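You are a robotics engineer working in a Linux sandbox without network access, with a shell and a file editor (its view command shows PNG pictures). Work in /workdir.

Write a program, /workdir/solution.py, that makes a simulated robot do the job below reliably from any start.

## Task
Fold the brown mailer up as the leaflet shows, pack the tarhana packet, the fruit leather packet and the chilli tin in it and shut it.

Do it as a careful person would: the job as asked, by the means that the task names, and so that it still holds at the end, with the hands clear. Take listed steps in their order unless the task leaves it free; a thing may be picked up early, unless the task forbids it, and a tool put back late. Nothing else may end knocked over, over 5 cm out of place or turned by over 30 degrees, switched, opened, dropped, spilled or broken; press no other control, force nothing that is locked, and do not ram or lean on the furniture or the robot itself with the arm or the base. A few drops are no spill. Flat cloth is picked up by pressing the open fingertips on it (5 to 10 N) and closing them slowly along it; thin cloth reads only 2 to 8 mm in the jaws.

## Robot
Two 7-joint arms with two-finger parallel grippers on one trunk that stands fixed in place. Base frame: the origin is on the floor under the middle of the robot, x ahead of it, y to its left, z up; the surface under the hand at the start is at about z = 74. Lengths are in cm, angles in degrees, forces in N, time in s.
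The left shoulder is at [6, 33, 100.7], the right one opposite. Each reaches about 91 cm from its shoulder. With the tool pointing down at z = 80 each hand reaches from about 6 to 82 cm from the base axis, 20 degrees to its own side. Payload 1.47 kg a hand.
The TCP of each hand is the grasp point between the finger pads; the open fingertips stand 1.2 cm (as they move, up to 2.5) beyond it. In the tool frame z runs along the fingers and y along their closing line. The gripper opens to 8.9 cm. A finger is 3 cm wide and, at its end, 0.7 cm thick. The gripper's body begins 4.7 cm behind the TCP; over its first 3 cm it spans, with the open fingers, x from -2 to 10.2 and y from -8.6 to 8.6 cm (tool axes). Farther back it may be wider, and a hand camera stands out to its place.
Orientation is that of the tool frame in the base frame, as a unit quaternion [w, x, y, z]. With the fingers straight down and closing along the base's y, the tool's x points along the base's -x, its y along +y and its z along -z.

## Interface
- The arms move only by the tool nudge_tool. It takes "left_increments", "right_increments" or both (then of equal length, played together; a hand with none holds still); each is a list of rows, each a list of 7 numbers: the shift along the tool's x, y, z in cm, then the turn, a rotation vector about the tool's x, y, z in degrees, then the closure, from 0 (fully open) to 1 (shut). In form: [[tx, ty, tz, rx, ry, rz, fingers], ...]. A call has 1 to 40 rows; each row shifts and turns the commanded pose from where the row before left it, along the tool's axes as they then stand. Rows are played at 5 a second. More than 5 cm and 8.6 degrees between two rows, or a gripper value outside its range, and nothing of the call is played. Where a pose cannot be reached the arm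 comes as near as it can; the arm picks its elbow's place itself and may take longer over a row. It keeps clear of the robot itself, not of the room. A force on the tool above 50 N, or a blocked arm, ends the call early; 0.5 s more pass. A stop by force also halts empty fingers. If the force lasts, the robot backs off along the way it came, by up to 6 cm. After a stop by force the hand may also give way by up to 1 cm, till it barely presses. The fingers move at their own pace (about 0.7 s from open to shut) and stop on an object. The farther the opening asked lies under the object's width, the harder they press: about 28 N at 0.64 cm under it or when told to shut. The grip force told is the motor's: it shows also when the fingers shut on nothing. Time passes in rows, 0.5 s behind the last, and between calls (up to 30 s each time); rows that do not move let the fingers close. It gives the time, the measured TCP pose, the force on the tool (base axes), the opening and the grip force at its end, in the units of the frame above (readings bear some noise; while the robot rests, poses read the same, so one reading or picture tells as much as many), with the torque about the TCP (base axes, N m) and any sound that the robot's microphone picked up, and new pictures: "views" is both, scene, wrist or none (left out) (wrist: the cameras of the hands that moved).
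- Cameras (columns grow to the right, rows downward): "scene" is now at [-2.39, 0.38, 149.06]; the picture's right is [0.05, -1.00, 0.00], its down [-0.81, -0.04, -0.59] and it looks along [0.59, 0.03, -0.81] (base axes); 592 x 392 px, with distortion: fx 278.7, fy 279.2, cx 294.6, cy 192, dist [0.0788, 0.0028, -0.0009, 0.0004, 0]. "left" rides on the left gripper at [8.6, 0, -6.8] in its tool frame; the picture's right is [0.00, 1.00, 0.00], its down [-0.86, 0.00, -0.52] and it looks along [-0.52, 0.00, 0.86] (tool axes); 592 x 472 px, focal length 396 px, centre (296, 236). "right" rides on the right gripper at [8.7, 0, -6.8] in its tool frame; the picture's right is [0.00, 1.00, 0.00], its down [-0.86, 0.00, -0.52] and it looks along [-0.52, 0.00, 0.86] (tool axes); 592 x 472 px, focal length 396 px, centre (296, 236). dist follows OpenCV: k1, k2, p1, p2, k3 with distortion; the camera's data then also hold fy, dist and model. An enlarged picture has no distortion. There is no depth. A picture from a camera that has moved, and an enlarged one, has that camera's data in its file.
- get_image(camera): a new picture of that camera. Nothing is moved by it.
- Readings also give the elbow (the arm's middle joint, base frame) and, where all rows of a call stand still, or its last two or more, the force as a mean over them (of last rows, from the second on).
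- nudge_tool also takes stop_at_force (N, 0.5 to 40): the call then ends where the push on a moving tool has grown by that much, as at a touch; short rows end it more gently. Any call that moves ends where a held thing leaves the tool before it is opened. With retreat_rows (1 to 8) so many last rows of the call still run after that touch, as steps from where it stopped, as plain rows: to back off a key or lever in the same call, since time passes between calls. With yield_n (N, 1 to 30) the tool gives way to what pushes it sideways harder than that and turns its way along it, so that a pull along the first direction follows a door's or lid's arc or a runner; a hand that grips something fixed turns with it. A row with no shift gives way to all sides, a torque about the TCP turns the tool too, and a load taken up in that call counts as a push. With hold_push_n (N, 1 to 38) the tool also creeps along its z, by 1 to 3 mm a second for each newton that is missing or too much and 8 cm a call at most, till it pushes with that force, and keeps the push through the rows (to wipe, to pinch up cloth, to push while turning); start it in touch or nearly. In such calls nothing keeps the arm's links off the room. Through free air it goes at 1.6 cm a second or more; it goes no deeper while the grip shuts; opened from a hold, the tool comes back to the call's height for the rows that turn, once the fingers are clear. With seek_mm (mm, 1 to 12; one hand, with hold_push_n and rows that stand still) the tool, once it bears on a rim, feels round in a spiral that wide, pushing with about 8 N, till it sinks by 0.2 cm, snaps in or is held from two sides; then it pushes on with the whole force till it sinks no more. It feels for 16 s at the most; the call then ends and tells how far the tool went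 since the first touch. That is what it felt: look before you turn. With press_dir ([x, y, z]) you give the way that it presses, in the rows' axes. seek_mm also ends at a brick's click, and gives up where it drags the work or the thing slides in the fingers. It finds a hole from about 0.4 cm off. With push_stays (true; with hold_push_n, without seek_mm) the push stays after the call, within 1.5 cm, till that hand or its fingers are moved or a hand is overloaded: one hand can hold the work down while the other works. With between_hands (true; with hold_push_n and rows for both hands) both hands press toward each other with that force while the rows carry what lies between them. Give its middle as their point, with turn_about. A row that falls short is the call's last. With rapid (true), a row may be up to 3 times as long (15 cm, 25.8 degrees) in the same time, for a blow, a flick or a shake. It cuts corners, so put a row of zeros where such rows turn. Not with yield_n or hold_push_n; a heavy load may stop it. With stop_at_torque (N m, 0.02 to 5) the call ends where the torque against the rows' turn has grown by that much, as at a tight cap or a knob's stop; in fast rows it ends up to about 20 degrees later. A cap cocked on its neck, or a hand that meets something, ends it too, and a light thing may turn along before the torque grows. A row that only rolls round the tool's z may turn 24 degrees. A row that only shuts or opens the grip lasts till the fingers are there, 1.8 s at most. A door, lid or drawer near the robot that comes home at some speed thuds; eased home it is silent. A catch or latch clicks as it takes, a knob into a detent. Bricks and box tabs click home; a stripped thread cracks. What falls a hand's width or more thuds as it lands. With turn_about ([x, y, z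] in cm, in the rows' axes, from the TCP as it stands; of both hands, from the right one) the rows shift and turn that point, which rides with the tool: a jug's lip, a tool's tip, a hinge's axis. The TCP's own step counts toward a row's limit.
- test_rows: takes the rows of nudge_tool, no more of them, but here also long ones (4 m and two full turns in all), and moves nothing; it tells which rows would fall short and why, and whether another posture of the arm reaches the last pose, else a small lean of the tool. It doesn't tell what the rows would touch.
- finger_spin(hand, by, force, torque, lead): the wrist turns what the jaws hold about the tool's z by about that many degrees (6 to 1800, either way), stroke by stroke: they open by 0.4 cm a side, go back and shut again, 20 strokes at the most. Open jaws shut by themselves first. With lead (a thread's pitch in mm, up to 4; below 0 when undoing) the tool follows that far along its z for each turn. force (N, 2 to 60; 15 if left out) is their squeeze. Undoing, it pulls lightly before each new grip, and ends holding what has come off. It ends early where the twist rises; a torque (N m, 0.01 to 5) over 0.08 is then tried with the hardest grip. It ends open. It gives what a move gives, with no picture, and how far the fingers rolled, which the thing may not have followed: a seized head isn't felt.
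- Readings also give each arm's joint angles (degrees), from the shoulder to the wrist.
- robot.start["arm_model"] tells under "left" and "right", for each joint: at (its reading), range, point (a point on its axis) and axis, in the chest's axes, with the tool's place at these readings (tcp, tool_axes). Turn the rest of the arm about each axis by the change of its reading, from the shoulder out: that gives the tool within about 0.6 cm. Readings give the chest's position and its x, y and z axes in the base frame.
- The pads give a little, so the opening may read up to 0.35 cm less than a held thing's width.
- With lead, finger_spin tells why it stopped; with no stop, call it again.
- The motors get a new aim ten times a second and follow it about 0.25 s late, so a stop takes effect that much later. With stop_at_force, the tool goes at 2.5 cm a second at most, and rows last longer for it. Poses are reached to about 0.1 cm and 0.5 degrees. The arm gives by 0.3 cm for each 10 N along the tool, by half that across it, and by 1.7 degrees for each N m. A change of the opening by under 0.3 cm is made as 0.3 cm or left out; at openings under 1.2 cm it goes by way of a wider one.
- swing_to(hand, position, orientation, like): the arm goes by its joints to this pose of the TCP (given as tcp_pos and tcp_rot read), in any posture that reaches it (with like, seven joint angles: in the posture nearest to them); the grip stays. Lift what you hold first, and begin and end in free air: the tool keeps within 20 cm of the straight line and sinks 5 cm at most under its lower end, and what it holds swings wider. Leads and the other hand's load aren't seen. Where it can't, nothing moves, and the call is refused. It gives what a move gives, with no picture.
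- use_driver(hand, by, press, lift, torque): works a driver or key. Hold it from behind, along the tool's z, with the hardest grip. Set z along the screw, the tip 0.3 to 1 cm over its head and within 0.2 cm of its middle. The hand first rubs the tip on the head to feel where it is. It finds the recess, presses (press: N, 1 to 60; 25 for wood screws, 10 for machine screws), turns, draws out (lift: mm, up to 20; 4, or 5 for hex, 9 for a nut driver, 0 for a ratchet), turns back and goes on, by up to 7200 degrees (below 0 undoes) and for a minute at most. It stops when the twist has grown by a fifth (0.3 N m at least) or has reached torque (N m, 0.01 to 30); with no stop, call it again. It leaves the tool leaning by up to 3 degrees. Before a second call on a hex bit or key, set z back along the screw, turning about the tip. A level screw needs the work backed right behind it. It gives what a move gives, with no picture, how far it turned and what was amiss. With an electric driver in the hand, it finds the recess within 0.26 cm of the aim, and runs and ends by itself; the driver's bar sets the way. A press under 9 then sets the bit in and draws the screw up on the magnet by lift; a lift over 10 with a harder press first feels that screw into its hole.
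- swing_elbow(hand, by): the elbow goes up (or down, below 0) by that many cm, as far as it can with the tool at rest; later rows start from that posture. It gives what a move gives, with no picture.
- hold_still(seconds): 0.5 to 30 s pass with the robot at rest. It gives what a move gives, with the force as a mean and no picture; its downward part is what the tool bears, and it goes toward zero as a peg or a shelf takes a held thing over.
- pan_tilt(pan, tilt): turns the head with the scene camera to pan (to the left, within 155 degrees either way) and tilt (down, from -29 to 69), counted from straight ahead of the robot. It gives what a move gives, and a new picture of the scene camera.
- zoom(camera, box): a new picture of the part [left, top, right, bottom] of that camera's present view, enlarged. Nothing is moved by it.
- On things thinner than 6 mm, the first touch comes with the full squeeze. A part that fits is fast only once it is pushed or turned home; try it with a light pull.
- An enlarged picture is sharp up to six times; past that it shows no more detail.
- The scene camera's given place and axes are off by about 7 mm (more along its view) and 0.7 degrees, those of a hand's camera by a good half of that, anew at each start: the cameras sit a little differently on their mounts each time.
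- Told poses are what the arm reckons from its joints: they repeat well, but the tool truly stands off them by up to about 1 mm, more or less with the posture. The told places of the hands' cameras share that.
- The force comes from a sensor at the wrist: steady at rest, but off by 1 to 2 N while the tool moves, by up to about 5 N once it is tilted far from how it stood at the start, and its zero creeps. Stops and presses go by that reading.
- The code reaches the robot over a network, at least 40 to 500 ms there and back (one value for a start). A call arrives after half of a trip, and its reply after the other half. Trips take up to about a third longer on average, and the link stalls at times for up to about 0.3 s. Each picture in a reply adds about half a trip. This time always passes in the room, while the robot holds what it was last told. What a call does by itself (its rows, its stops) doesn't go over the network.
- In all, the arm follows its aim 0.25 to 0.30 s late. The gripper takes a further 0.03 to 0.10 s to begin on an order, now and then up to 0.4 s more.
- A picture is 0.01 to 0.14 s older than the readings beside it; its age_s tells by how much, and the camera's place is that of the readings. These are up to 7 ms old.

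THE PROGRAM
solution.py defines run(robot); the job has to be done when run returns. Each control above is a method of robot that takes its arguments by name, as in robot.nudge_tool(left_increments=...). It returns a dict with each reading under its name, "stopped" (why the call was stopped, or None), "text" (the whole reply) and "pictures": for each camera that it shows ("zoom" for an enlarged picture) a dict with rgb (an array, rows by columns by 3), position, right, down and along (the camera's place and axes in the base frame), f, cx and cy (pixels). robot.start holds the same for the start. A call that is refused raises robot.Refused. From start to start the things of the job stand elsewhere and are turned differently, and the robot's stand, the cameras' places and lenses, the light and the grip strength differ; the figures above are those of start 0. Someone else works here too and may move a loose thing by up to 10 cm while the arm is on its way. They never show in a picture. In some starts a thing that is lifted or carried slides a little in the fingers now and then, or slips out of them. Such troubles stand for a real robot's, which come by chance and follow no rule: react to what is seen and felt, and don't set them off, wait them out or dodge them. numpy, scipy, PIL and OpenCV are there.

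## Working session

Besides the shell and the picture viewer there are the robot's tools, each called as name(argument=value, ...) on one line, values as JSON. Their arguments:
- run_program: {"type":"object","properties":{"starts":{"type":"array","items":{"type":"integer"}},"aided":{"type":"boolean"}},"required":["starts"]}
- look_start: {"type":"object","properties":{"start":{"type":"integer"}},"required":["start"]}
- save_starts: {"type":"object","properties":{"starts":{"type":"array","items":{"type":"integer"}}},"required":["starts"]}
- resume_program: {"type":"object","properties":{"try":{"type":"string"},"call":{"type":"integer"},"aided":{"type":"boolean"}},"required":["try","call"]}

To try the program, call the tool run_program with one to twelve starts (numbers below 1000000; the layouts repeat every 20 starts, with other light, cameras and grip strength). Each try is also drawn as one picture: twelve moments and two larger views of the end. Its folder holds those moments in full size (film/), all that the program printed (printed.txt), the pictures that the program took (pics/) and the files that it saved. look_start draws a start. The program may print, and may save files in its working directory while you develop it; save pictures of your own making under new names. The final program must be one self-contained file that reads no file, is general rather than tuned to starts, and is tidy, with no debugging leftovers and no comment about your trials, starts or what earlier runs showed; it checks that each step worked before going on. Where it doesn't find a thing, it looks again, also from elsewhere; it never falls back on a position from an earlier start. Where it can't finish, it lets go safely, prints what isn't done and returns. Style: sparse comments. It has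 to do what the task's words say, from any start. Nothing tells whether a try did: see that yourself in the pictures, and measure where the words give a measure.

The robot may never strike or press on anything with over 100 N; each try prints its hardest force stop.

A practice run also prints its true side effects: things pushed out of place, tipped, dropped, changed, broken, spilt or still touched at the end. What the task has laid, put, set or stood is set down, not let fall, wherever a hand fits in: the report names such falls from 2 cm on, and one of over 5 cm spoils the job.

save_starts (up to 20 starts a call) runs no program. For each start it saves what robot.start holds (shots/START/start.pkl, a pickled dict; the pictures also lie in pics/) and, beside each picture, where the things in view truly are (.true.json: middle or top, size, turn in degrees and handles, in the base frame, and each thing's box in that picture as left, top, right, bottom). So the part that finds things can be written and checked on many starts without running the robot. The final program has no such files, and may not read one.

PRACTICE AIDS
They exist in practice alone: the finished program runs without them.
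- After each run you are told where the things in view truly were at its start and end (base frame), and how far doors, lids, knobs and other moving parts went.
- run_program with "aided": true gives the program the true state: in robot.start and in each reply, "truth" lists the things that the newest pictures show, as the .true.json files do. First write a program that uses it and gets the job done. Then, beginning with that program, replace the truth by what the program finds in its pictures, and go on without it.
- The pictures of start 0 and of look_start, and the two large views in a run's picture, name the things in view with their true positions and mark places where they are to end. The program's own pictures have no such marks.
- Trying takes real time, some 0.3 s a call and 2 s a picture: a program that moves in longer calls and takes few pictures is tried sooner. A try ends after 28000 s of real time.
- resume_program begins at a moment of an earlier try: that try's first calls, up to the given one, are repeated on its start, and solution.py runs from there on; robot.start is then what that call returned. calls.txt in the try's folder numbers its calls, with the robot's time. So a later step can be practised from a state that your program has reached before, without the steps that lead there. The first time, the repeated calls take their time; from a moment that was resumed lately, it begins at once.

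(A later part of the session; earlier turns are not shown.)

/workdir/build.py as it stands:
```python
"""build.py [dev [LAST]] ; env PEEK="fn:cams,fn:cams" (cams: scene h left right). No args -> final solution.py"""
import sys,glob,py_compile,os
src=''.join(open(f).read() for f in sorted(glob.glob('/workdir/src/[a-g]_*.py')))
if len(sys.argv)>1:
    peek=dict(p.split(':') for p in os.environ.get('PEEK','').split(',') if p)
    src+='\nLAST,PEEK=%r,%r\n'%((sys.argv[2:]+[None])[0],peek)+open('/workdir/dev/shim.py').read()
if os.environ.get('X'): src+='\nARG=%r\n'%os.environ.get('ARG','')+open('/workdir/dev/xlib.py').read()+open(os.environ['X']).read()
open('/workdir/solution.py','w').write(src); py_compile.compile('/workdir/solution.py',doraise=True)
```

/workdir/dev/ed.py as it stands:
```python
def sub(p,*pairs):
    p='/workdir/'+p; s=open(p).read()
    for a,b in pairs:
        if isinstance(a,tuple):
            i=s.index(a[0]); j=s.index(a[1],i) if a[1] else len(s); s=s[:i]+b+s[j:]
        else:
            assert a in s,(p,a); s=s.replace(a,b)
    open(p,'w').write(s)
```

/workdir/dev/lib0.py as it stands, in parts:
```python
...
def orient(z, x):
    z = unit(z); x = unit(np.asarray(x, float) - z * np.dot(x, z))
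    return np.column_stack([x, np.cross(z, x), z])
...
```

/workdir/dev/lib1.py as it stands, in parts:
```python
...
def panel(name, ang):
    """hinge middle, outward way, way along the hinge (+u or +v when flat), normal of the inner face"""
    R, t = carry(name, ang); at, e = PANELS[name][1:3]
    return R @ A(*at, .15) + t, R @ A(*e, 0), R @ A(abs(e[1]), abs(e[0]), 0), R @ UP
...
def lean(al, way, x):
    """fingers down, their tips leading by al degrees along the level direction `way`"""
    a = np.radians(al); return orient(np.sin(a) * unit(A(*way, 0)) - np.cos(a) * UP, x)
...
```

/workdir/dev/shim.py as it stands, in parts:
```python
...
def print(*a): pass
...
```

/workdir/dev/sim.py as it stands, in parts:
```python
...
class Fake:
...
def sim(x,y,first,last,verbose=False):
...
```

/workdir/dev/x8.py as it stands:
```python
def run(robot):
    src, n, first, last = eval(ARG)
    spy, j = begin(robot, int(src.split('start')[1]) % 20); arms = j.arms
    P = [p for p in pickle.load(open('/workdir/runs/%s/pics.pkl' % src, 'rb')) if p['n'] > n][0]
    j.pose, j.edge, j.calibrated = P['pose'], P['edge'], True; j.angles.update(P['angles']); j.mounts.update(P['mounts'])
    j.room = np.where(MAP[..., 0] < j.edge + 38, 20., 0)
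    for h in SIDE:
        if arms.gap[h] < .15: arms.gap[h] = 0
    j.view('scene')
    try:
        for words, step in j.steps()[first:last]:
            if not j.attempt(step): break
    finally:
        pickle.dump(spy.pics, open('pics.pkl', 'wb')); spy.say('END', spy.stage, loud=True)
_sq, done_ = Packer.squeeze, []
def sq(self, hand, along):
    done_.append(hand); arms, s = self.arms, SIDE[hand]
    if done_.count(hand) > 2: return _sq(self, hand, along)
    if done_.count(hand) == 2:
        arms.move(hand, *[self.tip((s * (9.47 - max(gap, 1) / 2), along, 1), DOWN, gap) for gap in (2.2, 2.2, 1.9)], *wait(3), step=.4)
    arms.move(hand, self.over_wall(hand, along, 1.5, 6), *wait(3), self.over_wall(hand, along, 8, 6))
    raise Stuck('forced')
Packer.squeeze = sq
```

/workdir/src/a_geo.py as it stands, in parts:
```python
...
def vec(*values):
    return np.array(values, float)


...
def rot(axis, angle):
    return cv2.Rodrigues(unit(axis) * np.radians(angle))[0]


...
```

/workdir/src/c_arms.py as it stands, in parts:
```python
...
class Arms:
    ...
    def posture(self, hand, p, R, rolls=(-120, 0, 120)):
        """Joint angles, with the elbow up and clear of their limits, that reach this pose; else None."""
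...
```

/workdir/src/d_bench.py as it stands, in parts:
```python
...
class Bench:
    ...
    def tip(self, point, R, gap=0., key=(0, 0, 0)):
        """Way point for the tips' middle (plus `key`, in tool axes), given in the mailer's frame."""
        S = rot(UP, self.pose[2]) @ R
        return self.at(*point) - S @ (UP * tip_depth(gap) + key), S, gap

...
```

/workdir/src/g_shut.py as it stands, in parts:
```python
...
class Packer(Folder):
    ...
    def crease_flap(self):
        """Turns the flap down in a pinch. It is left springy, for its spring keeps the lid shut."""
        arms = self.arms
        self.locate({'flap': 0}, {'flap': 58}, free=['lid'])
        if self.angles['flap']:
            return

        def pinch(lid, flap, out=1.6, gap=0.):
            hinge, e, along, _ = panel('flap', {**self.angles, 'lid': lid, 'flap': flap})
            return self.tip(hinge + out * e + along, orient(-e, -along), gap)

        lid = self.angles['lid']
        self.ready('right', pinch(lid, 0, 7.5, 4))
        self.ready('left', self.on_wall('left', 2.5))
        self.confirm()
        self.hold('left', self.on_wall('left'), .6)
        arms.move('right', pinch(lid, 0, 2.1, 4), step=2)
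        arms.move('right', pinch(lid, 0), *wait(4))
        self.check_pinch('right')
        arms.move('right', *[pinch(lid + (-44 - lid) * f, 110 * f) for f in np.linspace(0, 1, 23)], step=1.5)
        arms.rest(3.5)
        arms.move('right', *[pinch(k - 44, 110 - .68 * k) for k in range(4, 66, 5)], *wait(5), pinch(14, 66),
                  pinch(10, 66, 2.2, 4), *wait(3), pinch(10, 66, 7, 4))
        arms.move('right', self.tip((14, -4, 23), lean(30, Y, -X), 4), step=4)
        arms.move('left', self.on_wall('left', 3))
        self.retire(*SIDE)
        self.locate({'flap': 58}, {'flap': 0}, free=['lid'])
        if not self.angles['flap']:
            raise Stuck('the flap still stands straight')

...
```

```bash
cd /workdir && grep -E "seat|squeeze|heard|locate|fold_side/roll_in r|fold_side/roll_in l .* o [3-9]" runs/074_start350/log.txt | sed -E 's/\[ *-?[0-9]+( +-?[0-9]+){6}\]//' | cut -c1-190
```

```text
[2 0s] locate pose [ 45.8  -0.1 -90.4] (B84 lid0) err [-0.1  0.1 -0.4] lfe=85/88
[23 582s]     fold_side/roll_in r e [-0.  0. -0.] F [ 0.2  0.2 -0.2] o 6.24 0.1  
[24 588s]     fold_side/roll_in r e [0.  0.  0.1] F [0.2 0.3 1.5] o 6.24 0.9  
[25 592s]     fold_side/roll_in r e [ 0.  -0.   0.1] F [ 0.3 -0.1  1.1] o 2.88 1.2  
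[40 617s] locate pose [ 45.8   0.3 -90.2] (B84 lid0) err [-0.1  0.3 -0.2] lfe=85/88 ro=51/48 ri=26/46
[51 634s]     fold_side/roll_in r e [0.  0.1 0. ] F [ 0.6 -0.1  0.1] o 8.43 0.1  
[52 638s]     fold_side/roll_in r e [-0.1  0.   0.1] F [ 0.2 -0.8 -0.2] o 5.01 0.3  
[53 639s]     fold_side/roll_in r e [-0.  -0.1  0. ] F [-0.5 -1.8  1.5] o 5.01 1.1  
[54 643s]     fold_side/roll_in r e [ 0.1 -0.   0.1] F [ 0.4 -2.1  4.2] o 3.03 2.6  
[70 671s] locate pose [ 46.  -0. -91.] (B84 lid0) err [-0.1  0.3 -1. ] lfe=85/88 ro=52/48 ri=33/46
[81 689s]     fold_side/roll_in r e [-0.1 -0.1  0.1] F [ 0.2 -0.1  0.1] o 8.49 0.0  
[82 692s]     fold_side/roll_in r e [-0.1 -0.1  0.1] F [ 0.2 -0.9 -0.6] o 5.07 0.5  
[83 697s]     fold_side/roll_in r e [-0.1 -0.1  0.2] F [ 1.3 -1.3  2.3] o 2.91 1.5  
[84 700s]     fold_side/sq/squeeze r e [-0.   0.1  0.3] F [-0.3  0.   4.9] o 1.68 18.5  
[86 706s]     fold_side/sq/squeeze r e [ 0.  -0.3  0.2] F [ 0.  -0.8  0.2] o 0.96 9.0  
[87 708s]     fold_side/sq/squeeze r e [-0.1 -0.2  0. ] F [0.3 0.1 0. ] o 3.0 0.0  
[88 710s]     fold_side/seat r e [-0.1 -0.1  0. ] F [ 0.4 -0.1  0.2] o 0.0 22.6  
[89 712s] heard click, click fold_side/seat
[89 712s]     fold_side/seat r e [-0.1 -0.   1.7] F [-0.4  0.   2.2] o 0.0 22.8  
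[90 713s]     fold_side/seat r e [ 0. -0. -0.] F [ 0.3  0.  -0.1] o 0.0 22.6  
[94 720s] locate pose [ 45.9  -0.2 -90.3] (B84 lid0) err [-0.1  0.  -0.3] lfe=85/88
[95 720s] locate pose [ 46.   -0.2 -90.3] (B91 lid0) err [-0.   0.  -0.3] lfe=85/88
[116 772s]     fold_side/roll_in l e [ 0.   0.1 -0. ] F [-0.6 -0.4  0.6] o 6.15 0.0  
[117 778s]     fold_side/roll_in l e [0.1 0.  0.1] F [-0.4 -0.7  1.9] o 6.21 0.2  
[118 781s]     fold_side/roll_in l e [0.1 0.  0.2] F [-0.4 -0.3 -0.2] o 3.03 2.0  
[119 782s]     fold_side/roll_in l e [0.1 0.  0.2] F [-0.4  0.9  3. ] o 3.03 1.6  
[119 782s]     fold_side/roll_in r e [-0.  -0.1 -0. ] F [-0.3 -3.1  1.9] o 0.27 25.2  
[134 809s] locate pose [ 46.1   0.1 -89.9] (B91 lid0) err [-0.   0.   0.1] lo=51/48 li=26/46
[145 828s]     fold_side/roll_in l e [ 0.  0. -0.] F [-0.6 -0.5  0.7] o 8.49 0.0  
[146 832s]     fold_side/roll_in l e [-0.1  0.  -0. ] F [-0.6  1.3 -0.4] o 5.01 0.5  
[147 836s]     fold_side/roll_in l e [0.1 0.  0.1] F [-0.3  1.2  3.4] o 3.0 2.2  
[163 864s] locate pose [ 45.9  -0.  -89.9] (B91 lid0) err [-0.1 -0.   0.1] lo=52/48 li=32/46
[174 883s]     fold_side/roll_in l e [ 0.1  0.1 -0. ] F [-0.1 -0.6  0.4] o 8.43 0.1  
[175 886s]     fold_side/roll_in l e [ 0.1  0.1 -0. ] F [-1.   0.5  0.2] o 5.01 0.6  
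[177 894s]     fold_side/sq/squeeze l e [0.1 0.1 0.3] F [-1.1 -0.3  4.5] o 0.93 14.4  
[178 896s]     fold_side/sq/squeeze l e [ 0.   0.1 -0.1] F [-0.6 -0.3 -0.1] o 2.97 0.1  
[179 898s]     fold_side/seat l e [ 0.   0.  -0.1] F [-0.5  0.2 -0.1] o 0.0 22.8  
[180 900s] heard click, click fold_side/seat
[180 900s]     fold_side/seat l e [ 0.1 -0.1  1.7] F [-1.1 -0.5  1.8] o 0.0 21.8  
[181 901s]     fold_side/seat l e [-0.1  0.1 -0.1] F [-0.7  0.1 -0.4] o 0.0 22.1  
[185 907s] locate pose [ 46.    0.1 -90.5] (B91 lid0) err [-0.1  0.2 -0.5] lt=87/90
```

```bash
cd /workdir && python3 dev/sim.py 56,57,58 0 3 15 | grep -E "STUCK|^x|flap|back"; python3 - <<'EOF'
exec(open('/workdir/dev/sim.py').read().split("def sim(")[0])
f=Fake()
for x in (55,56,57,58):
  for lid in (-3,-6,-9):
    o=[]
    for out in (7.5,6,1.6):
        j=Packer(f); j.pose=vec(x,0.5,-91); j.angles.update(back=91)
        hinge, e, along, _ = panel('flap', {**j.angles, 'lid': lid})
        p,R,_=j.tip(hinge + out * e + along, orient(-e, -along), 4)
        q=j.arms.posture('right',p,R); o.append(None if q is None else round(q[3]))
    p,R,_=j.tip(hinge + 7.5 * e + along, lean(8,Y,-X), 4); q=j.arms.posture('right',p,R); o.append(None if q is None else round(q[3]))
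    print(x,lid,o)
EOF
```

```text
fold the flap STUCK the right hand cannot reach the work
x 56.0 y 0.0
  fold up the back wall raise_back.ready         r J4  58..141 J5    1..  50 J6   68..  76 J7  -36..  10 err 0.0 jump 8
  fold up the back wall raise_back               r J4  51..131 J5   48..  91 J6   61..  76 J7 -144.. -21 err 0.0 jump 8
  set the back wall square overbend_back            r J4  60.. 99 J5  -11..  -2 J6   47..  70 J7   19..  37 err 0.0 jump 5
fold the flap STUCK the right hand cannot reach the work
x 57.0 y 0.0
  fold up the back wall raise_back.ready         r J4  52..141 J5    1..  50 J6   68..  76 J7  -36..  10 err 0.0 jump 8
  fold up the back wall raise_back               r J4  44..129 J5   47..  90 J6   61..  77 J7 -143.. -19 err 0.0 jump 9
  set the back wall square overbend_back            r J4  54.. 97 J5  -10..  -2 J6   48..  71 J7   19..  36 err 0.0 jump 5
fold the flap STUCK the right hand cannot reach the work
x 58.0 y 0.0
  fold up the back wall raise_back.ready         r J4  44..141 J5    1..  50 J6   68..  79 J7  -36..  10 err 0.0 jump 8
  fold up the back wall raise_back               r J4  33..127 J5   47..  90 J6   61..  80 J7 -142.. -17 err 0.0 jump 10
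  set the back wall square overbend_back            r J4  48.. 95 J5  -10..  -2 J6   50..  72 J7   18..  36 err 0.0 jump 6
55 -3 [50, 54, 64, 72]
55 -6 [None, 36, 53, 69]
55 -9 [None, None, 37, 66]
56 -3 [43, 49, 60, 69]
56 -6 [None, None, 47, 65]
56 -9 [None, None, None, 62]
57 -3 [32, 41, 55, 65]
57 -6 [None, None, 39, 61]
57 -9 [None, None, None, 57]
58 -3 [None, 26, 49, 61]
58 -6 [None, None, None, 57]
58 -9 [None, None, None, 52]
```

```bash
cd /workdir && python3 - <<'EOF'
import sys; sys.path.insert(0,'dev')
from ed import sub
sub('src/g_shut.py',("""            return self.tip(hinge + out * e + along, orient(-e, -along), gap)
""","""            return self.tip(hinge + out * e + along, rot(X, max(0, 2 - lid - flap)) @ orient(-e, -along), gap)
"""),("pinch(lid, 0, 7.5, 4)","pinch(lid, 0, 8.5, 4)"))
EOF
python3 dev/sim.py 44,56,58 0 3 15 | grep -E "STUCK|^x|flap"; python3 build.py dev
```

```text
x 44.0 y 0.0
x 56.0 y 0.0
  fold the flap crease_flap.ready        r J4  52..113 J5   -6..  26 J6   66..  86 J7  -99.. -58 err 0.0 jump 7
  fold the flap crease_flap              r J4  57..139 J5 -121..  -6 J6   13..  82 J7  -58..  75 err 0.0 jump 18
x 58.0 y 0.0
  fold the flap crease_flap.ready        r J4  37..113 J5   -6..  26 J6   66..  92 J7  -99.. -60 err 0.0 jump 11
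  fold the flap crease_flap              r J4  45..135 J5 -120..  -6 J6    7..  87 J7  -59..  81 err 0.0 jump 17
```

run_program(starts=[352,353,354,355,356,357,358,359,370,371,391,376])

```text
start 352: the program ran to its end; ended at 948 s after 478 calls; force stops 0; side effects: none; picture: runs/075_start352/film.png
truly, at the start (base frame, cm): brown mailer middle [56.4, -12.8, 74.1], turned -153.0 degrees; tarhana packet middle [69.7, 14.5, 75.4], turned -177.0 degrees; brown mailer inside top [56.5, -13.2, 74.3], turned -153.0 degrees; fruit leather packet middle [52.9, 24.4, 75.0], turned -66.0 degrees; chilli tin middle [49.7, -45.9, 75.5], turned -147.0 degrees; brown mailer right back ear middle [50.0, -26.0, 74.1], turned to 0.0 degrees (shut 90.0, open 0.0); brown mailer right wall top middle [42.9, -19.8, 74.1], turned to 0.0 degrees (shut 90.0, open 0.0); brown mailer right inner wall middle [40.2, -21.2, 74.1], turned to 0.0 degrees (shut 90.0, open 0.0); brown mailer right outer wall middle [45.6, -18.4, 74.1], turned to 0.0 degrees (shut 90.0, open 0.0); brown mailer right lid wing middle [55.5, -33.3, 74.1], turned to 0.0 degrees (shut 90.0, open 0.0); brown mailer back wall middle [60.5, -20.7, 74.1], turned to -0.0 degrees (shut 90.0, open 0.0); brown mailer right front ear middle [41.9, -10.4, 74.1], turned to -0.0 degrees (shut 90.0, open 0.0); brown mailer lid middle [64.5, -28.5, 74.1], turned to -0.0 degrees (shut 90.0, open 0.0); brown mailer front wall middle [52.3, -4.9, 74.1], turned to 0.0 degrees (shut 90.0, open 0.0); brown mailer tuck flap middle [68.3, -35.9, 74.1], turned to -0.0 degrees (shut 90.0, open 0.0); brown mailer left back ear middle [70.8, -15.2, 74.1], turned to 0.0 degrees (shut 90.0, open 0.0)
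truly, at the end (base frame, cm): brown mailer middle [45.9, 0.4, 74.1], turned -92.0 degrees; fruit leather packet middle [46.7, 2.7, 78.1], turned 178.0 degrees; brown mailer right wall top middle [45.6, -8.6, 79.7], turned to 87.4 degrees (shut 90.0, open 0.0); brown mailer right outer wall middle [45.6, -8.9, 76.9], turned to 89.5 degrees (shut 90.0, open 0.0); brown mailer right lid wing middle [45.6, -7.8, 77.4], turned to 90.4 degrees (shut 90.0, open 0.0); brown mailer right inner wall middle [45.6, -8.2, 77.0], turned to 91.8 degrees (shut 90.0, open 0.0); brown mailer right front ear middle [42.1, -8.5, 76.8], turned to 89.5 degrees (shut 90.0, open 0.0); brown mailer left wall top middle [46.1, 9.4, 79.7], turned to 89.4 degrees (shut 90.0, open 0.0); brown mailer lid middle [45.9, 0.4, 79.4], turned to 91.0 degrees (shut 90.0, open 0.0); brown mailer left outer wall middle [46.2, 9.8, 76.9], turned to 89.5 degrees (shut 90.0, open 0.0); brown mailer left front ear middle [42.7, 9.5, 76.8], turned to 89.5 degrees (shut 90.0, open 0.0); brown mailer left lid wing middle [46.1, 8.5, 77.4], turned to 93.1 degrees (shut 90.0, open 0.0); brown mailer left inner wall middle [46.1, 9.1, 77.0], turned to 89.8 degrees (shut 90.0, open 0.0); brown mailer back wall middle [52.0, 0.2, 76.9], turned to 91.2 degrees (shut 90.0, open 0.0); brown mailer tuck flap middle [40.0, 0.6, 76.8], turned to 88.6 degrees (shut 90.0, open 0.0); brown mailer front wall middle [39.7, 0.6, 76.9], turned to 89.2 degrees (shut 90.0, open 0.0)
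truly, parts that move: brown mailer right back ear turns from 90 (shut) to 0 (open) degrees: 0 at the start, -63.4 to 143.4 on the way, 89.5 at the end; brown mailer right wall top turns from 90 (shut) to 0 (open) degrees: 0 at the start, 0 to 99 on the way, 87.4 at the end; brown mailer right inner wall turns from 90 (shut) to 0 (open) degrees: 0 at the start, 0 to 109.3 on the way, 91.8 at the end; brown mailer right outer wall turns from 90 (shut) to 0 (open) degrees: 0 at the start, 0 to 90.5 on the way, 89.5 at the end; brown mailer right lid wing turns from 90 (shut) to 0 (open) degrees: 0 at the start, 0 to 155.6 on the way, 90.4 at the end; brown mailer back wall turns from 90 (shut) to 0 (open) degrees: -0 at the start, -0 to 157.7 on the way, 91.2 at the end; brown mailer right front ear turns from 90 (shut) to 0 (open) degrees: -0 at the start, -6.2 to 151.2 on the way, 89.5 at the end; brown mailer lid turns from 90 (shut) to 0 (open) degrees: -0 at the start, -36.6 to 91 on the way, 91 at the end
[478 947s] END close_lid

start 353: the program ran to its end; ended at 1022 s after 440 calls; force stops 0; side effects: none; picture: runs/075_start353/film.png
truly, at the start (base frame, cm): brown mailer middle [43.0, 0.0, 74.1], turned -96.0 degrees; tarhana packet middle [67.3, 30.7, 75.4], turned 168.0 degrees; brown mailer inside top [43.4, 0.0, 74.3], turned -96.0 degrees; fruit leather packet middle [69.2, 19.2, 75.0], turned 148.0 degrees; chilli tin middle [49.0, -33.4, 75.5], turned -129.0 degrees; brown mailer right outer wall middle [41.8, -12.0, 74.1], turned to 0.0 degrees (shut 90.0, open 0.0); brown mailer right wall top middle [41.5, -15.1, 74.1], turned to 0.0 degrees (shut 90.0, open 0.0); brown mailer right back ear middle [50.6,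 -12.5, 74.1], turned to 0.0 degrees (shut 90.0, open 0.0); brown mailer right inner wall middle [41.2, -18.1, 74.1], turned to 0.0 degrees (shut 90.0, open 0.0); brown mailer left inner wall middle [44.8, 18.2, 74.1], turned to 0.0 degrees (shut 90.0, open 0.0); brown mailer left wall top middle [44.5, 15.2, 74.1], turned to 0.0 degrees (shut 90.0, open 0.0); brown mailer right front ear middle [33.1, -10.7, 74.1], turned to -0.0 degrees (shut 90.0, open 0.0); brown mailer left outer wall middle [44.2, 12.1, 74.1], turned to 0.0 degrees (shut 90.0, open 0.0); brown mailer back wall middle [51.9, -0.8, 74.1], turned to -0.0 degrees (shut 90.0, open 0.0); brown mailer left front ear middle [35.5, 12.6, 74.1], turned to -0.0 degrees (shut 90.0, open 0.0); brown mailer right lid wing middle [59.7, -11.9, 74.1], turned to 0.0 degrees (shut 90.0, open 0.0)
truly, at the end (base frame, cm): brown mailer middle [43.3, 0.0, 74.1], turned -92.0 degrees; fruit leather packet middle [44.5, 2.4, 78.1], turned -2.0 degrees; brown mailer right wall top middle [42.9, -9.0, 79.7], turned to 84.2 degrees (shut 90.0, open 0.0); brown mailer right outer wall middle [42.9, -9.4, 76.9], turned to 89.5 degrees (shut 90.0, open 0.0); brown mailer right lid wing middle [42.9, -8.1, 77.4], turned to 92.5 degrees (shut 90.0, open 0.0); brown mailer right inner wall middle [43.0, -8.7, 77.0], turned to 95.0 degrees (shut 90.0, open 0.0); brown mailer right front ear middle [39.5, -8.9, 76.8], turned to 89.5 degrees (shut 90.0, open 0.0); brown mailer left wall top middle [43.6, 9.0, 79.7], turned to 90.0 degrees (shut 90.0, open 0.0); brown mailer lid middle [43.3, 0.0, 79.4], turned to 90.9 degrees (shut 90.0, open 0.0); brown mailer left outer wall middle [43.6, 9.3, 76.9], turned to 89.5 degrees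 (shut 90.0, open 0.0); brown mailer left front ear middle [40.1, 9.1, 76.8], turned to 89.5 degrees (shut 90.0, open 0.0); brown mailer left lid wing middle [43.5, 8.1, 77.4], turned to 92.2 degrees (shut 90.0, open 0.0); brown mailer left inner wall middle [43.6, 8.6, 76.9], turned to 89.3 degrees (shut 90.0, open 0.0); brown mailer back wall middle [49.3, -0.2, 76.9], turned to 91.2 degrees (shut 90.0, open 0.0); brown mailer tuck flap middle [37.4, 0.2, 76.8], turned to 88.6 degrees (shut 90.0, open 0.0); brown mailer front wall middle [37.1, 0.2, 76.9], turned to 89.2 degrees (shut 90.0, open 0.0)
truly, parts that move: brown mailer right outer wall turns from 90 (shut) to 0 (open) degrees: 0 at the start, 0 to 90.5 on the way, 89.5 at the end; brown mailer right wall top turns from 90 (shut) to 0 (open) degrees: 0 at the start, 0 to 98.4 on the way, 84.2 at the end; brown mailer right back ear turns from 90 (shut) to 0 (open) degrees: 0 at the start, -65.1 to 143.9 on the way, 89.5 at the end; brown mailer right inner wall turns from 90 (shut) to 0 (open) degrees: 0 at the start, 0 to 108.4 on the way, 95 at the end; brown mailer left inner wall turns from 90 (shut) to 0 (open) degrees: 0 at the start, 0 to 108.3 on the way, 89.3 at the end; brown mailer left wall top turns from 90 (shut) to 0 (open) degrees: 0 at the start, 0 to 98.9 on the way, 90 at the end; brown mailer right front ear turns from 90 (shut) to 0 (open) degrees: -0 at the start, -9.4 to 150.8 on the way, 89.5 at the end; brown mailer left outer wall turns from 90 (shut) to 0 (open) degrees: 0 at the start, -0.1 to 90.5 on the way, 89.5 at the end
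[440 1021s] END close_lid

start 354: the program ran to its end; ended at 1064 s after 486 calls; force stops 0; side effects: none; picture: runs/075_start354/film.png
truly, at the start (base frame, cm): brown mailer middle [60.4, 1.2, 74.1], turned 161.0 degrees; tarhana packet middle [55.1, 24.9, 75.4], turned 122.0 degrees; brown mailer inside top [60.3, 0.8, 74.3], turned 161.0 degrees; fruit leather packet middle [68.7, 33.1, 75.0], turned -47.0 degrees; chilli tin middle [59.9, -37.8, 75.5], turned 49.0 degrees; brown mailer right lid wing middle [45.0, -12.4, 74.1], turned to 0.0 degrees (shut 90.0, open 0.0); brown mailer right back ear middle [46.5, -3.3, 74.1], turned to 0.0 degrees (shut 90.0, open 0.0); brown mailer right front ear middle [52.1, 13.3, 74.1], turned to -0.0 degrees (shut 90.0, open 0.0); brown mailer right inner wall middle [43.2, 7.1, 74.1], turned to 0.0 degrees (shut 90.0, open 0.0); brown mailer right wall top middle [46.0, 6.1, 74.1], turned to 0.0 degrees (shut 90.0, open 0.0); brown mailer lid middle [54.7, -15.5, 74.1], turned to -0.0 degrees (shut 90.0, open 0.0); brown mailer right outer wall middle [49.0, 5.1, 74.1], turned to 0.0 degrees (shut 90.0, open 0.0); brown mailer tuck flap middle [52.0, -23.4, 74.1], turned to -0.0 degrees (shut 90.0, open 0.0); brown mailer back wall middle [57.5, -7.2, 74.1], turned to -0.0 degrees (shut 90.0, open 0.0); brown mailer front wall middle [63.3, 9.6, 74.1], turned to 0.0 degrees (shut 90.0, open 0.0); brown mailer left lid wing middle [64.4, -19.0, 74.1], turned to 0.0 degrees (shut 90.0, open 0.0)
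truly, at the end (base frame, cm): brown mailer middle [45.9, -0.1, 74.1], turned -94.0 degrees; fruit leather packet middle [47.0, 2.1, 78.1], turned 176.0 degrees; brown mailer right wall top middle [45.3, -9.1, 79.7], turned to 87.5 degrees (shut 90.0, open 0.0); brown mailer right outer wall middle [45.2, -9.4, 76.9], turned to 89.5 degrees (shut 90.0, open 0.0); brown mailer right lid wing middle [45.3, -8.2, 77.4], turned to 91.8 degrees (shut 90.0, open 0.0); brown mailer right inner wall middle [45.3, -8.7, 77.0], turned to 91.8 degrees (shut 90.0, open 0.0); brown mailer right front ear middle [41.8, -8.8, 76.8], turned to 89.5 degrees (shut 90.0, open 0.0); brown mailer left wall top middle [46.6, 8.9, 79.7], turned to 88.9 degrees (shut 90.0, open 0.0); brown mailer lid middle [46.0, -0.1, 79.4], turned to 91.0 degrees (shut 90.0, open 0.0); brown mailer left front ear middle [43.2, 9.1, 76.8], turned to 89.5 degrees (shut 90.0, open 0.0); brown mailer left outer wall middle [46.7, 9.2, 76.9], turned to 89.5 degrees (shut 90.0, open 0.0); brown mailer left lid wing middle [46.5, 8.0, 77.4], turned to 91.1 degrees (shut 90.0, open 0.0); brown mailer left inner wall middle [46.6, 8.5, 77.0], turned to 90.3 degrees (shut 90.0, open 0.0); brown mailer back wall middle [52.0, -0.6, 76.9], turned to 91.2 degrees (shut 90.0, open 0.0); brown mailer tuck flap middle [40.1, 0.3, 76.8], turned to 88.6 degrees (shut 90.0, open 0.0); brown mailer front wall middle [39.8, 0.4, 76.9], turned to 89.2 degrees (shut 90.0, open 0.0)
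truly, parts that move: brown mailer right lid wing turns from 90 (shut) to 0 (open) degrees: 0 at the start, 0 to 157.7 on the way, 91.8 at the end; brown mailer right back ear turns from 90 (shut) to 0 (open) degrees: 0 at the start, -65.9 to 145.9 on the way, 89.5 at the end; brown mailer right front ear turns from 90 (shut) to 0 (open) degrees: -0 at the start, -6 to 149.3 on the way, 89.5 at the end; brown mailer right inner wall turns from 90 (shut) to 0 (open) degrees: 0 at the start, 0 to 108.3 on the way, 91.8 at the end; brown mailer right wall top turns from 90 (shut) to 0 (open) degrees: 0 at the start, 0 to 98.9 on the way, 87.5 at the end; brown mailer lid turns from 90 (shut) to 0 (open) degrees: -0 at the start, -36.6 to 91 on the way, 91 at the end; brown mailer right outer wall turns from 90 (shut) to 0 (open) degrees: 0 at the start, 0 to 90.5 on the way, 89.5 at the end; brown mailer tuck flap turns from 90 (shut) to 0 (open) degrees: -0 at the start, -0.8 to 108.5 on the way, 88.6 at the end
[486 1063s] END close_lid

start 355: the program ran to its end; ended at 989 s after 491 calls; force stops 0; side effects: none; picture: runs/075_start355/film.png
truly, at the start (base frame, cm): brown mailer middle [70.0, 8.2, 74.1], turned 113.0 degrees; tarhana packet middle [70.6, 31.7, 75.4], turned 161.0 degrees; brown mailer inside top [69.7, 8.0, 74.3], turned 113.0 degrees; fruit leather packet middle [52.2, 22.5, 75.0], turned 52.0 degrees; chilli tin middle [61.2, -33.7, 75.5], turned -119.0 degrees; brown mailer tuck flap middle [46.0, -1.8, 74.1], turned to -0.0 degrees (shut 90.0, open 0.0); brown mailer left lid wing middle [57.6, -8.1, 74.1], turned to 0.0 degrees (shut 90.0, open 0.0); brown mailer right lid wing middle [49.7, 10.7, 74.1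], turned to 0.0 degrees (shut 90.0, open 0.0); brown mailer lid middle [53.8, 1.4, 74.1], turned to -0.0 degrees (shut 90.0, open 0.0); brown mailer right back ear middle [57.4, 15.6, 74.1], turned to 0.0 degrees (shut 90.0, open 0.0); brown mailer left back ear middle [66.5, -6.0, 74.1], turned to 0.0 degrees (shut 90.0, open 0.0); brown mailer right inner wall middle [63.0, 25.0, 74.1], turned to 0.0 degrees (shut 90.0, open 0.0); brown mailer right wall top middle [64.2, 22.2, 74.1], turned to 0.0 degrees (shut 90.0, open 0.0); brown mailer back wall middle [61.8, 4.7, 74.1], turned to -0.0 degrees (shut 90.0, open 0.0); brown mailer right outer wall middle [65.4, 19.4, 74.1], turned to 0.0 degrees (shut 90.0, open 0.0)
truly, at the end (base frame, cm): brown mailer middle [45.9, -0.2, 74.1], turned -94.0 degrees; fruit leather packet middle [47.1, 2.1, 78.1], turned 176.0 degrees; brown mailer right wall top middle [45.2, -9.2, 79.7], turned to 87.4 degrees (shut 90.0, open 0.0); brown mailer right outer wall middle [45.2, -9.5, 76.9], turned to 89.5 degrees (shut 90.0, open 0.0); brown mailer right lid wing middle [45.2, -8.3, 77.4], turned to 91.9 degrees (shut 90.0, open 0.0); brown mailer right inner wall middle [45.3, -8.8, 77.0], turned to 91.8 degrees (shut 90.0, open 0.0); brown mailer right front ear middle [41.8, -8.9, 76.8], turned to 89.5 degrees (shut 90.0, open 0.0); brown mailer left wall top middle [46.5, 8.8, 79.7], turned to 87.8 degrees (shut 90.0, open 0.0); brown mailer lid middle [45.9, -0.2, 79.4], turned to 90.9 degrees (shut 90.0, open 0.0); brown mailer left front ear middle [43.1, 9.1, 76.8], turned to 89.5 degrees (shut 90.0, open 0.0); brown mailer left outer wall middle [46.5, 9.2, 76.9], turned to 89.5 degrees (shut 90.0, open 0.0);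 brown mailer left lid wing middle [46.4, 8.0, 77.4], turned to 91.0 degrees (shut 90.0, open 0.0); brown mailer left inner wall middle [46.5, 8.5, 77.0], turned to 91.4 degrees (shut 90.0, open 0.0); brown mailer back wall middle [51.9, -0.6, 76.9], turned to 91.2 degrees (shut 90.0, open 0.0); brown mailer tuck flap middle [40.0, 0.3, 76.8], turned to 88.6 degrees (shut 90.0, open 0.0); brown mailer front wall middle [39.7, 0.3, 76.9], turned to 89.2 degrees (shut 90.0, open 0.0)
truly, parts that move: brown mailer tuck flap turns from 90 (shut) to 0 (open) degrees: -0 at the start, -0.9 to 107.7 on the way, 88.6 at the end; brown mailer left lid wing turns from 90 (shut) to 0 (open) degrees: 0 at the start, 0 to 156.5 on the way, 91 at the end; brown mailer right lid wing turns from 90 (shut) to 0 (open) degrees: 0 at the start, 0 to 157.7 on the way, 91.9 at the end; brown mailer lid turns from 90 (shut) to 0 (open) degrees: -0 at the start, -37 to 90.9 on the way, 90.9 at the end; brown mailer right back ear turns from 90 (shut) to 0 (open) degrees: 0 at the start, -61 to 144.2 on the way, 89.5 at the end; brown mailer left back ear turns from 90 (shut) to 0 (open) degrees: 0 at the start, -61 to 142.6 on the way, 89.5 at the end; brown mailer right inner wall turns from 90 (shut) to 0 (open) degrees: 0 at the start, 0 to 109.3 on the way, 91.8 at the end; brown mailer right wall top turns from 90 (shut) to 0 (open) degrees: 0 at the start, 0 to 93 on the way, 87.4 at the end
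[491 989s] END close_lid

start 356: the program ran to its end; ended at 1073 s after 519 calls; force stops 0; side effects: none; picture: runs/075_start356/film.png
truly, at the start (base frame, cm): brown mailer middle [63.0, -11.8, 74.1], turned 59.0 degrees; tarhana packet middle [51.4, 18.2, 75.4], turned 99.0 degrees; brown mailer inside top [62.6, -11.6, 74.3], turned 59.0 degrees; fruit leather packet middle [68.6, 22.6, 75.0], turned 139.0 degrees; chilli tin middle [64.0, -38.2, 75.5], turned -82.0 degrees; brown mailer left lid wing middle [42.5, -11.5, 74.1], turned to 0.0 degrees (shut 90.0, open 0.0); brown mailer left back ear middle [49.5, -17.4, 74.1], turned to 0.0 degrees (shut 90.0, open 0.0); brown mailer left wall top middle [55.3, -24.9, 74.1], turned to 0.0 degrees (shut 90.0, open 0.0); brown mailer left inner wall middle [53.7, -27.5, 74.1], turned to 0.0 degrees (shut 90.0, open 0.0); brown mailer left outer wall middle [56.8, -22.2, 74.1], turned to 0.0 degrees (shut 90.0, open 0.0); brown mailer right lid wing middle [52.9, 6.1, 74.1], turned to 0.0 degrees (shut 90.0, open 0.0); brown mailer lid middle [47.8, -2.8, 74.1], turned to -0.0 degrees (shut 90.0, open 0.0); brown mailer back wall middle [55.3, -7.2, 74.1], turned to -0.0 degrees (shut 90.0, open 0.0); brown mailer tuck flap middle [40.6, 1.5, 74.1], turned to -0.0 degrees (shut 90.0, open 0.0); brown mailer left front ear middle [64.6, -26.3, 74.1], turned to -0.0 degrees (shut 90.0, open 0.0); brown mailer right back ear middle [61.4, 2.8, 74.1], turned to 0.0 degrees (shut 90.0, open 0.0)
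truly, at the end (base frame, cm): brown mailer middle [50.5, 0.4, 74.1], turned -90.0 degrees; fruit leather packet middle [51.3, 2.7, 78.1], turned 0.0 degrees; brown mailer right wall top middle [50.4, -8.6, 79.7], turned to 87.7 degrees (shut 90.0, open 0.0); brown mailer right outer wall middle [50.4, -9.0, 76.9], turned to 89.5 degrees (shut 90.0, open 0.0); brown mailer right lid wing middle [50.4, -7.7, 77.4], turned to 91.9 degrees (shut 90.0, open 0.0); brown mailer right inner wall middle [50.4, -8.2, 77.0], turned to 91.6 degrees (shut 90.0, open 0.0); brown mailer right front ear middle [47.0, -8.6, 76.8], turned to 89.5 degrees (shut 90.0, open 0.0); brown mailer left wall top middle [50.5, 9.4, 79.7], turned to 88.9 degrees (shut 90.0, open 0.0); brown mailer lid middle [50.5, 0.4, 79.4], turned to 91.0 degrees (shut 90.0, open 0.0); brown mailer left outer wall middle [50.5, 9.8, 76.9], turned to 89.5 degrees (shut 90.0, open 0.0); brown mailer left front ear middle [47.1, 9.4, 76.8], turned to 89.5 degrees (shut 90.0, open 0.0); brown mailer left lid wing middle [50.5, 8.5, 77.4], turned to 92.3 degrees (shut 90.0, open 0.0); brown mailer left inner wall middle [50.5, 9.0, 77.0], turned to 90.3 degrees (shut 90.0, open 0.0); brown mailer back wall middle [56.6, 0.4, 76.9], turned to 91.2 degrees (shut 90.0, open 0.0); brown mailer tuck flap middle [44.6, 0.4, 76.8], turned to 88.6 degrees (shut 90.0, open 0.0); brown mailer front wall middle [44.3, 0.4, 76.9], turned to 89.2 degrees (shut 90.0, open 0.0)
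truly, parts that move: brown mailer left lid wing turns from 90 (shut) to 0 (open) degrees: 0 at the start, -0.7 to 158.6 on the way, 92.3 at the end; brown mailer left back ear turns from 90 (shut) to 0 (open) degrees: 0 at the start, -65.9 to 140 on the way, 89.5 at the end; brown mailer left wall top turns from 90 (shut) to 0 (open) degrees: 0 at the start, 0 to 98.6 on the way, 88.9 at the end; brown mailer left inner wall turns from 90 (shut) to 0 (open) degrees: 0 at the start, 0 to 109.3 on the way, 90.3 at the end; brown mailer left outer wall turns from 90 (shut) to 0 (open) degrees: 0 at the start, -0.1 to 90.5 on the way, 89.5 at the end; brown mailer right lid wing turns from 90 (shut) to 0 (open) degrees: 0 at the start, 0 to 157.4 on the way, 91.9 at the end; brown mailer lid turns from 90 (shut) to 0 (open) degrees: -0 at the start, -37.5 to 91 on the way, 91 at the end; brown mailer back wall turns from 90 (shut) to 0 (open) degrees: -0 at the start, -0 to 158.5 on the way, 91.2 at the end
[46 89s] FAILED clear_table Stuck('the fruit leather packet slipped out of the fingers') park:922/check_load:864
[72 133s] FAILED clear_table Stuck('the fruit leather packet slipped out of the fingers') park:922/check_load:864
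[519 1072s] END close_lid

start 357: the program ran to its end; ended at 881 s after 440 calls; force stops 0; side effects: none; picture: runs/075_start357/film.png
truly, at the start (base frame, cm): brown mailer middle [48.2, -0.2, 74.1], turned -83.0 degrees; tarhana packet middle [72.9, 29.5, 75.4], turned 54.0 degrees; brown mailer inside top [48.6, -0.2, 74.3], turned -83.0 degrees; fruit leather packet middle [57.0, 27.2, 75.0], turned -46.0 degrees; chilli tin middle [43.9, -41.4, 75.5], turned -164.0 degrees; brown mailer right front ear middle [41.0, -12.9, 74.1], turned to -0.0 degrees (shut 90.0, open 0.0); brown mailer right outer wall middle [49.7, -12.2, 74.1], turned to 0.0 degrees (shut 90.0, open 0.0); brown mailer right wall top middle [50.1, -15.3, 74.1], turned to 0.0 degrees (shut 90.0, open 0.0); brown mailer right inner wall middle [50.5, -18.3, 74.1], turned to 0.0 degrees (shut 90.0, open 0.0); brown mailer front wall middle [39.4, -1.3, 74.1], turned to 0.0 degrees (shut 90.0, open 0.0); brown mailer right back ear middle [58.4, -10.7, 74.1], turned to 0.0 degrees (shut 90.0, open 0.0); brown mailer left inner wall middle [45.9, 17.9, 74.1], turned to 0.0 degrees (shut 90.0, open 0.0); brown mailer left wall top middle [46.3, 14.9, 74.1], turned to 0.0 degrees (shut 90.0, open 0.0); brown mailer back wall middle [57.1, 0.9, 74.1], turned to -0.0 degrees (shut 90.0, open 0.0); brown mailer left outer wall middle [46.7, 11.8, 74.1], turned to 0.0 degrees (shut 90.0, open 0.0); brown mailer left front ear middle [38.0, 10.3, 74.1], turned to -0.0 degrees (shut 90.0, open 0.0)
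truly, at the end (base frame, cm): brown mailer middle [43.7, 0.7, 74.1], turned -91.0 degrees; fruit leather packet middle [44.5, 2.8, 78.1], turned 179.0 degrees; brown mailer right wall top middle [43.6, -8.4, 79.7], turned to 86.7 degrees (shut 90.0, open 0.0); brown mailer right outer wall middle [43.6, -8.7, 76.9], turned to 89.5 degrees (shut 90.0, open 0.0); brown mailer right lid wing middle [43.5, -7.5, 77.4], turned to 91.6 degrees (shut 90.0, open 0.0); brown mailer right inner wall middle [43.6, -8.0, 77.0], turned to 92.6 degrees (shut 90.0, open 0.0); brown mailer right front ear middle [40.1, -8.3, 76.8], turned to 89.5 degrees (shut 90.0, open 0.0); brown mailer left wall top middle [43.8, 9.7, 79.6], turned to 92.5 degrees (shut 90.0, open 0.0); brown mailer lid middle [43.7, 0.7, 79.4], turned to 91.0 degrees (shut 90.0, open 0.0); brown mailer left outer wall middle [43.8, 10.0, 76.9], turned to 89.5 degrees (shut 90.0, open 0.0); brown mailer left front ear middle [40.3, 9.7, 76.8], turned to 89.5 degrees (shut 90.0, open 0.0); brown mailer left lid wing middle [43.7, 8.8, 77.4], turned to 91.2 degrees (shut 90.0, open 0.0); brown mailer left inner wall middle [43.8, 9.3, 76.9], turned to 86.8 degrees (shut 90.0, open 0.0); brown mailer back wall middle [49.8, 0.6, 76.9], turned to 91.2 degrees (shut 90.0, open 0.0); brown mailer tuck flap middle [37.8, 0.7, 76.8], turned to 88.6 degrees (shut 90.0, open 0.0); brown mailer front wall middle [37.5, 0.7, 76.9], turned to 89.2 degrees (shut 90.0, open 0.0)
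truly, parts that move: brown mailer right front ear turns from 90 (shut) to 0 (open) degrees: -0 at the start, -10.1 to 148.3 on the way, 89.5 at the end; brown mailer right outer wall turns from 90 (shut) to 0 (open) degrees: 0 at the start, 0 to 90.5 on the way, 89.5 at the end; brown mailer right wall top turns from 90 (shut) to 0 (open) degrees: 0 at the start, 0 to 98.6 on the way, 86.7 at the end; brown mailer right inner wall turns from 90 (shut) to 0 (open) degrees: 0 at the start, 0 to 109.3 on the way, 92.6 at the end; brown mailer front wall turns from 90 (shut) to 0 (open) degrees: 0 at the start, 0 to 139.5 on the way, 89.2 at the end; brown mailer right back ear turns from 90 (shut) to 0 (open) degrees: 0 at the start, -63.4 to 144.9 on the way, 89.5 at the end; brown mailer left inner wall turns from 90 (shut) to 0 (open) degrees: 0 at the start, 0 to 108.2 on the way, 86.8 at the end; brown mailer left wall top turns from 90 (shut) to 0 (open) degrees: 0 at the start, 0 to 99.4 on the way, 92.5 at the end
[35 66s] FAILED clear_table Stuck('the tarhana packet slipped out of the fingers') park:922/check_load:864
[440 881s] END close_lid

start 358: the program ran to its end; ended at 902 s after 460 calls; force stops 0; side effects: none; picture: runs/075_start358/film.png
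truly, at the start (base frame, cm): brown mailer middle [51.5, -13.1, 74.1], turned -105.0 degrees; tarhana packet middle [62.7, 30.6, 75.4], turned -21.0 degrees; brown mailer inside top [51.9, -13.2, 74.3], turned -105.0 degrees; fruit leather packet middle [68.8, 8.5, 75.0], turned 23.0 degrees; chilli tin middle [64.9, -38.6, 75.5], turned 152.0 degrees; brown mailer left front ear middle [46.0, 0.5, 74.1], turned to -0.0 degrees (shut 90.0, open 0.0); brown mailer left inner wall middle [56.2, 4.5, 74.1], turned to 0.0 degrees (shut 90.0, open 0.0); brown mailer left wall top middle [55.4, 1.6, 74.1], turned to 0.0 degrees (shut 90.0, open 0.0); brown mailer left outer wall middle [54.6, -1.4, 74.1], turned to 0.0 degrees (shut 90.0, open 0.0); brown mailer right front ear middle [40.0, -22.2, 74.1], turned to -0.0 degrees (shut 90.0, open 0.0); brown mailer right outer wall middle [48.4, -24.8, 74.1], turned to 0.0 degrees (shut 90.0, open 0.0); brown mailer right wall top middle [47.6, -27.8, 74.1], turned to 0.0 degrees (shut 90.0, open 0.0); brown mailer right inner wall middle [46.9, -30.7, 74.1], turned to 0.0 degrees (shut 90.0, open 0.0); brown mailer front wall middle [42.9, -10.8, 74.1], turned to 0.0 degrees (shut 90.0, open 0.0); brown mailer left back ear middle [63.0, -4.0, 74.1], turned to 0.0 degrees (shut 90.0, open 0.0); brown mailer right back ear middle [57.0, -26.7, 74.1], turned to 0.0 degrees (shut 90.0, open 0.0)
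truly, at the end (base frame, cm): brown mailer middle [45.7, -0.2, 74.1], turned -89.0 degrees; fruit leather packet middle [46.8, 2.3, 78.1], turned -179.0 degrees; brown mailer right wall top middle [45.9, -9.2, 79.7], turned to 86.5 degrees (shut 90.0, open 0.0); brown mailer right outer wall middle [45.9, -9.6, 76.9], turned to 89.4 degrees (shut 90.0, open 0.0); brown mailer right lid wing middle [45.8, -8.4, 77.4], turned to 91.2 degrees (shut 90.0, open 0.0); brown mailer right inner wall middle [45.9, -8.8, 77.0], turned to 92.7 degrees (shut 90.0, open 0.0); brown mailer right back ear middle [54.6, -9.9, 76.8], turned to -72.4 degrees (shut 90.0, open 0.0); brown mailer right front ear middle [42.4, -9.3, 76.8], turned to 89.5 degrees (shut 90.0, open 0.0); brown mailer left wall top middle [45.6, 8.8, 79.7], turned to 88.9 degrees (shut 90.0, open 0.0); brown mailer lid middle [45.7, -0.2, 79.4], turned to 90.8 degrees (shut 90.0, open 0.0); brown mailer left outer wall middle [45.6, 9.2, 76.9], turned to 89.5 degrees (shut 90.0, open 0.0); brown mailer left front ear middle [42.1, 8.8, 76.8], turned to 89.5 degrees (shut 90.0, open 0.0); brown mailer left lid wing middle [45.5, 8.0, 77.4], turned to 91.2 degrees (shut 90.0, open 0.0); brown mailer left inner wall middle [45.6, 8.4, 77.0], turned to 90.3 degrees (shut 90.0, open 0.0); brown mailer back wall middle [51.8, -0.1, 76.9], turned to 91.4 degrees (shut 90.0, open 0.0); brown mailer tuck flap middle [39.8, -0.3, 76.8], turned to 88.7 degrees (shut 90.0, open 0.0)
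truly, parts that move: brown mailer left front ear turns from 90 (shut) to 0 (open) degrees: -0 at the start, -5.5 to 143.3 on the way, 89.5 at the end; brown mailer left inner wall turns from 90 (shut) to 0 (open) degrees: 0 at the start, 0 to 109.5 on the way, 90.3 at the end; brown mailer left wall top turns from 90 (shut) to 0 (open) degrees: 0 at the start, 0 to 96.7 on the way, 88.9 at the end; brown mailer left outer wall turns from 90 (shut) to 0 (open) degrees: 0 at the start, -1.3 to 90.5 on the way, 89.5 at the end; brown mailer right front ear turns from 90 (shut) to 0 (open) degrees: -0 at the start, -5.5 to 157.6 on the way, 89.5 at the end; brown mailer right outer wall turns from 90 (shut) to 0 (open) degrees: 0 at the start, 0 to 90.4 on the way, 89.4 at the end; brown mailer right wall top turns from 90 (shut) to 0 (open) degrees: 0 at the start, 0 to 98.8 on the way, 86.5 at the end; brown mailer right inner wall turns from 90 (shut) to 0 (open) degrees: 0 at the start, 0 to 109.1 on the way, 92.7 at the end
[460 902s] END close_lid

start 359: the program ran to its end; ended at 967 s after 472 calls; force stops 0; side effects: none; picture: runs/075_start359/film.png
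truly, at the start (base frame, cm): brown mailer middle [53.3, 0.2, 74.1], turned 34.0 degrees; tarhana packet middle [59.9, 32.0, 75.4], turned -116.0 degrees; brown mailer inside top [53.1, 0.6, 74.3], turned 34.0 degrees; fruit leather packet middle [77.6, 25.7, 75.0], turned -45.0 degrees; chilli tin middle [56.9, -26.4, 75.5], turned -65.0 degrees; brown mailer right lid wing middle [51.7, 20.7, 74.1], turned to 0.0 degrees (shut 90.0, open 0.0); brown mailer right back ear middle [58.0, 14.1, 74.1], turned to 0.0 degrees (shut 90.0, open 0.0); brown mailer right inner wall middle [68.3, 10.5, 74.1], turned to 0.0 degrees (shut 90.0, open 0.0); brown mailer lid middle [43.3, 14.8, 74.1], turned to -0.0 degrees (shut 90.0, open 0.0); brown mailer right wall top middle [65.8, 8.8, 74.1], turned to 0.0 degrees (shut 90.0, open 0.0); brown mailer right outer wall middle [63.3, 7.1, 74.1], turned to 0.0 degrees (shut 90.0, open 0.0); brown mailer tuck flap middle [38.6, 21.7, 74.1], turned to 0.0 degrees (shut 90.0, open 0.0); brown mailer back wall middle [48.3, 7.6, 74.1], turned to -0.0 degrees (shut 90.0, open 0.0); brown mailer left outer wall middle [43.3, -6.6, 74.1], turned to 0.0 degrees (shut 90.0, open 0.0); brown mailer left wall top middle [40.8, -8.4, 74.1], turned to 0.0 degrees (shut 90.0, open 0.0); brown mailer left front ear middle [48.6, -13.6, 74.1], turned to -0.0 degrees (shut 90.0, open 0.0)
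truly, at the end (base frame, cm): brown mailer middle [46.0, 0.2, 74.1], turned -93.0 degrees; fruit leather packet middle [47.2, 2.4, 78.1], turned 177.0 degrees; brown mailer right wall top middle [45.4, -8.8, 79.7], turned to 86.7 degrees (shut 90.0, open 0.0); brown mailer right outer wall middle [45.4, -9.1, 76.9], turned to 89.5 degrees (shut 90.0, open 0.0); brown mailer right lid wing middle [45.5, -7.9, 77.4], turned to 91.7 degrees (shut 90.0, open 0.0); brown mailer right inner wall middle [45.5, -8.4, 77.0], turned to 92.5 degrees (shut 90.0, open 0.0); brown mailer right front ear middle [42.0, -8.6, 76.8], turned to 89.5 degrees (shut 90.0, open 0.0); brown mailer left wall top middle [46.5, 9.2, 79.7], turned to 90.3 degrees (shut 90.0, open 0.0); brown mailer lid middle [46.0, 0.2, 79.4], turned to 90.9 degrees (shut 90.0, open 0.0); brown mailer left front ear middle [43.0, 9.4, 76.8], turned to 89.5 degrees (shut 90.0, open 0.0); brown mailer left outer wall middle [46.5, 9.5, 76.9], turned to 89.5 degrees (shut 90.0, open 0.0); brown mailer left lid wing middle [46.4, 8.4, 77.4], turned to 89.0 degrees (shut 90.0, open 0.0); brown mailer left inner wall middle [46.5, 8.8, 76.9], turned to 89.0 degrees (shut 90.0, open 0.0); brown mailer back wall middle [52.1, -0.2, 76.9], turned to 91.2 degrees (shut 90.0, open 0.0); brown mailer tuck flap middle [40.1, 0.5, 76.8], turned to 88.6 degrees (shut 90.0, open 0.0); brown mailer front wall middle [39.8, 0.6, 76.9], turned to 89.2 degrees (shut 90.0, open 0.0)
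truly, parts that move: brown mailer right lid wing turns from 90 (shut) to 0 (open) degrees: 0 at the start, 0 to 157.3 on the way, 91.7 at the end; brown mailer right back ear turns from 90 (shut) to 0 (open) degrees: 0 at the start, -64.4 to 148.4 on the way, 89.5 at the end; brown mailer right inner wall turns from 90 (shut) to 0 (open) degrees: 0 at the start, 0 to 108.4 on the way, 92.5 at the end; brown mailer lid turns from 90 (shut) to 0 (open) degrees: -0 at the start, -37.5 to 90.9 on the way, 90.9 at the end; brown mailer right wall top turns from 90 (shut) to 0 (open) degrees: 0 at the start, 0 to 97.9 on the way, 86.7 at the end; brown mailer right outer wall turns from 90 (shut) to 0 (open) degrees: 0 at the start, 0 to 90.5 on the way, 89.5 at the end; brown mailer tuck flap turns from 90 (shut) to 0 (open) degrees: 0 at the start, -0.6 to 108.3 on the way, 88.6 at the end; brown mailer back wall turns from 90 (shut) to 0 (open) degrees: -0 at the start, -0 to 158 on the way, 91.2 at the end
[472 966s] END close_lid

start 370: the program ran to its end; ended at 982 s after 511 calls; force stops 0; side effects: none; picture: runs/075_start370/film.png
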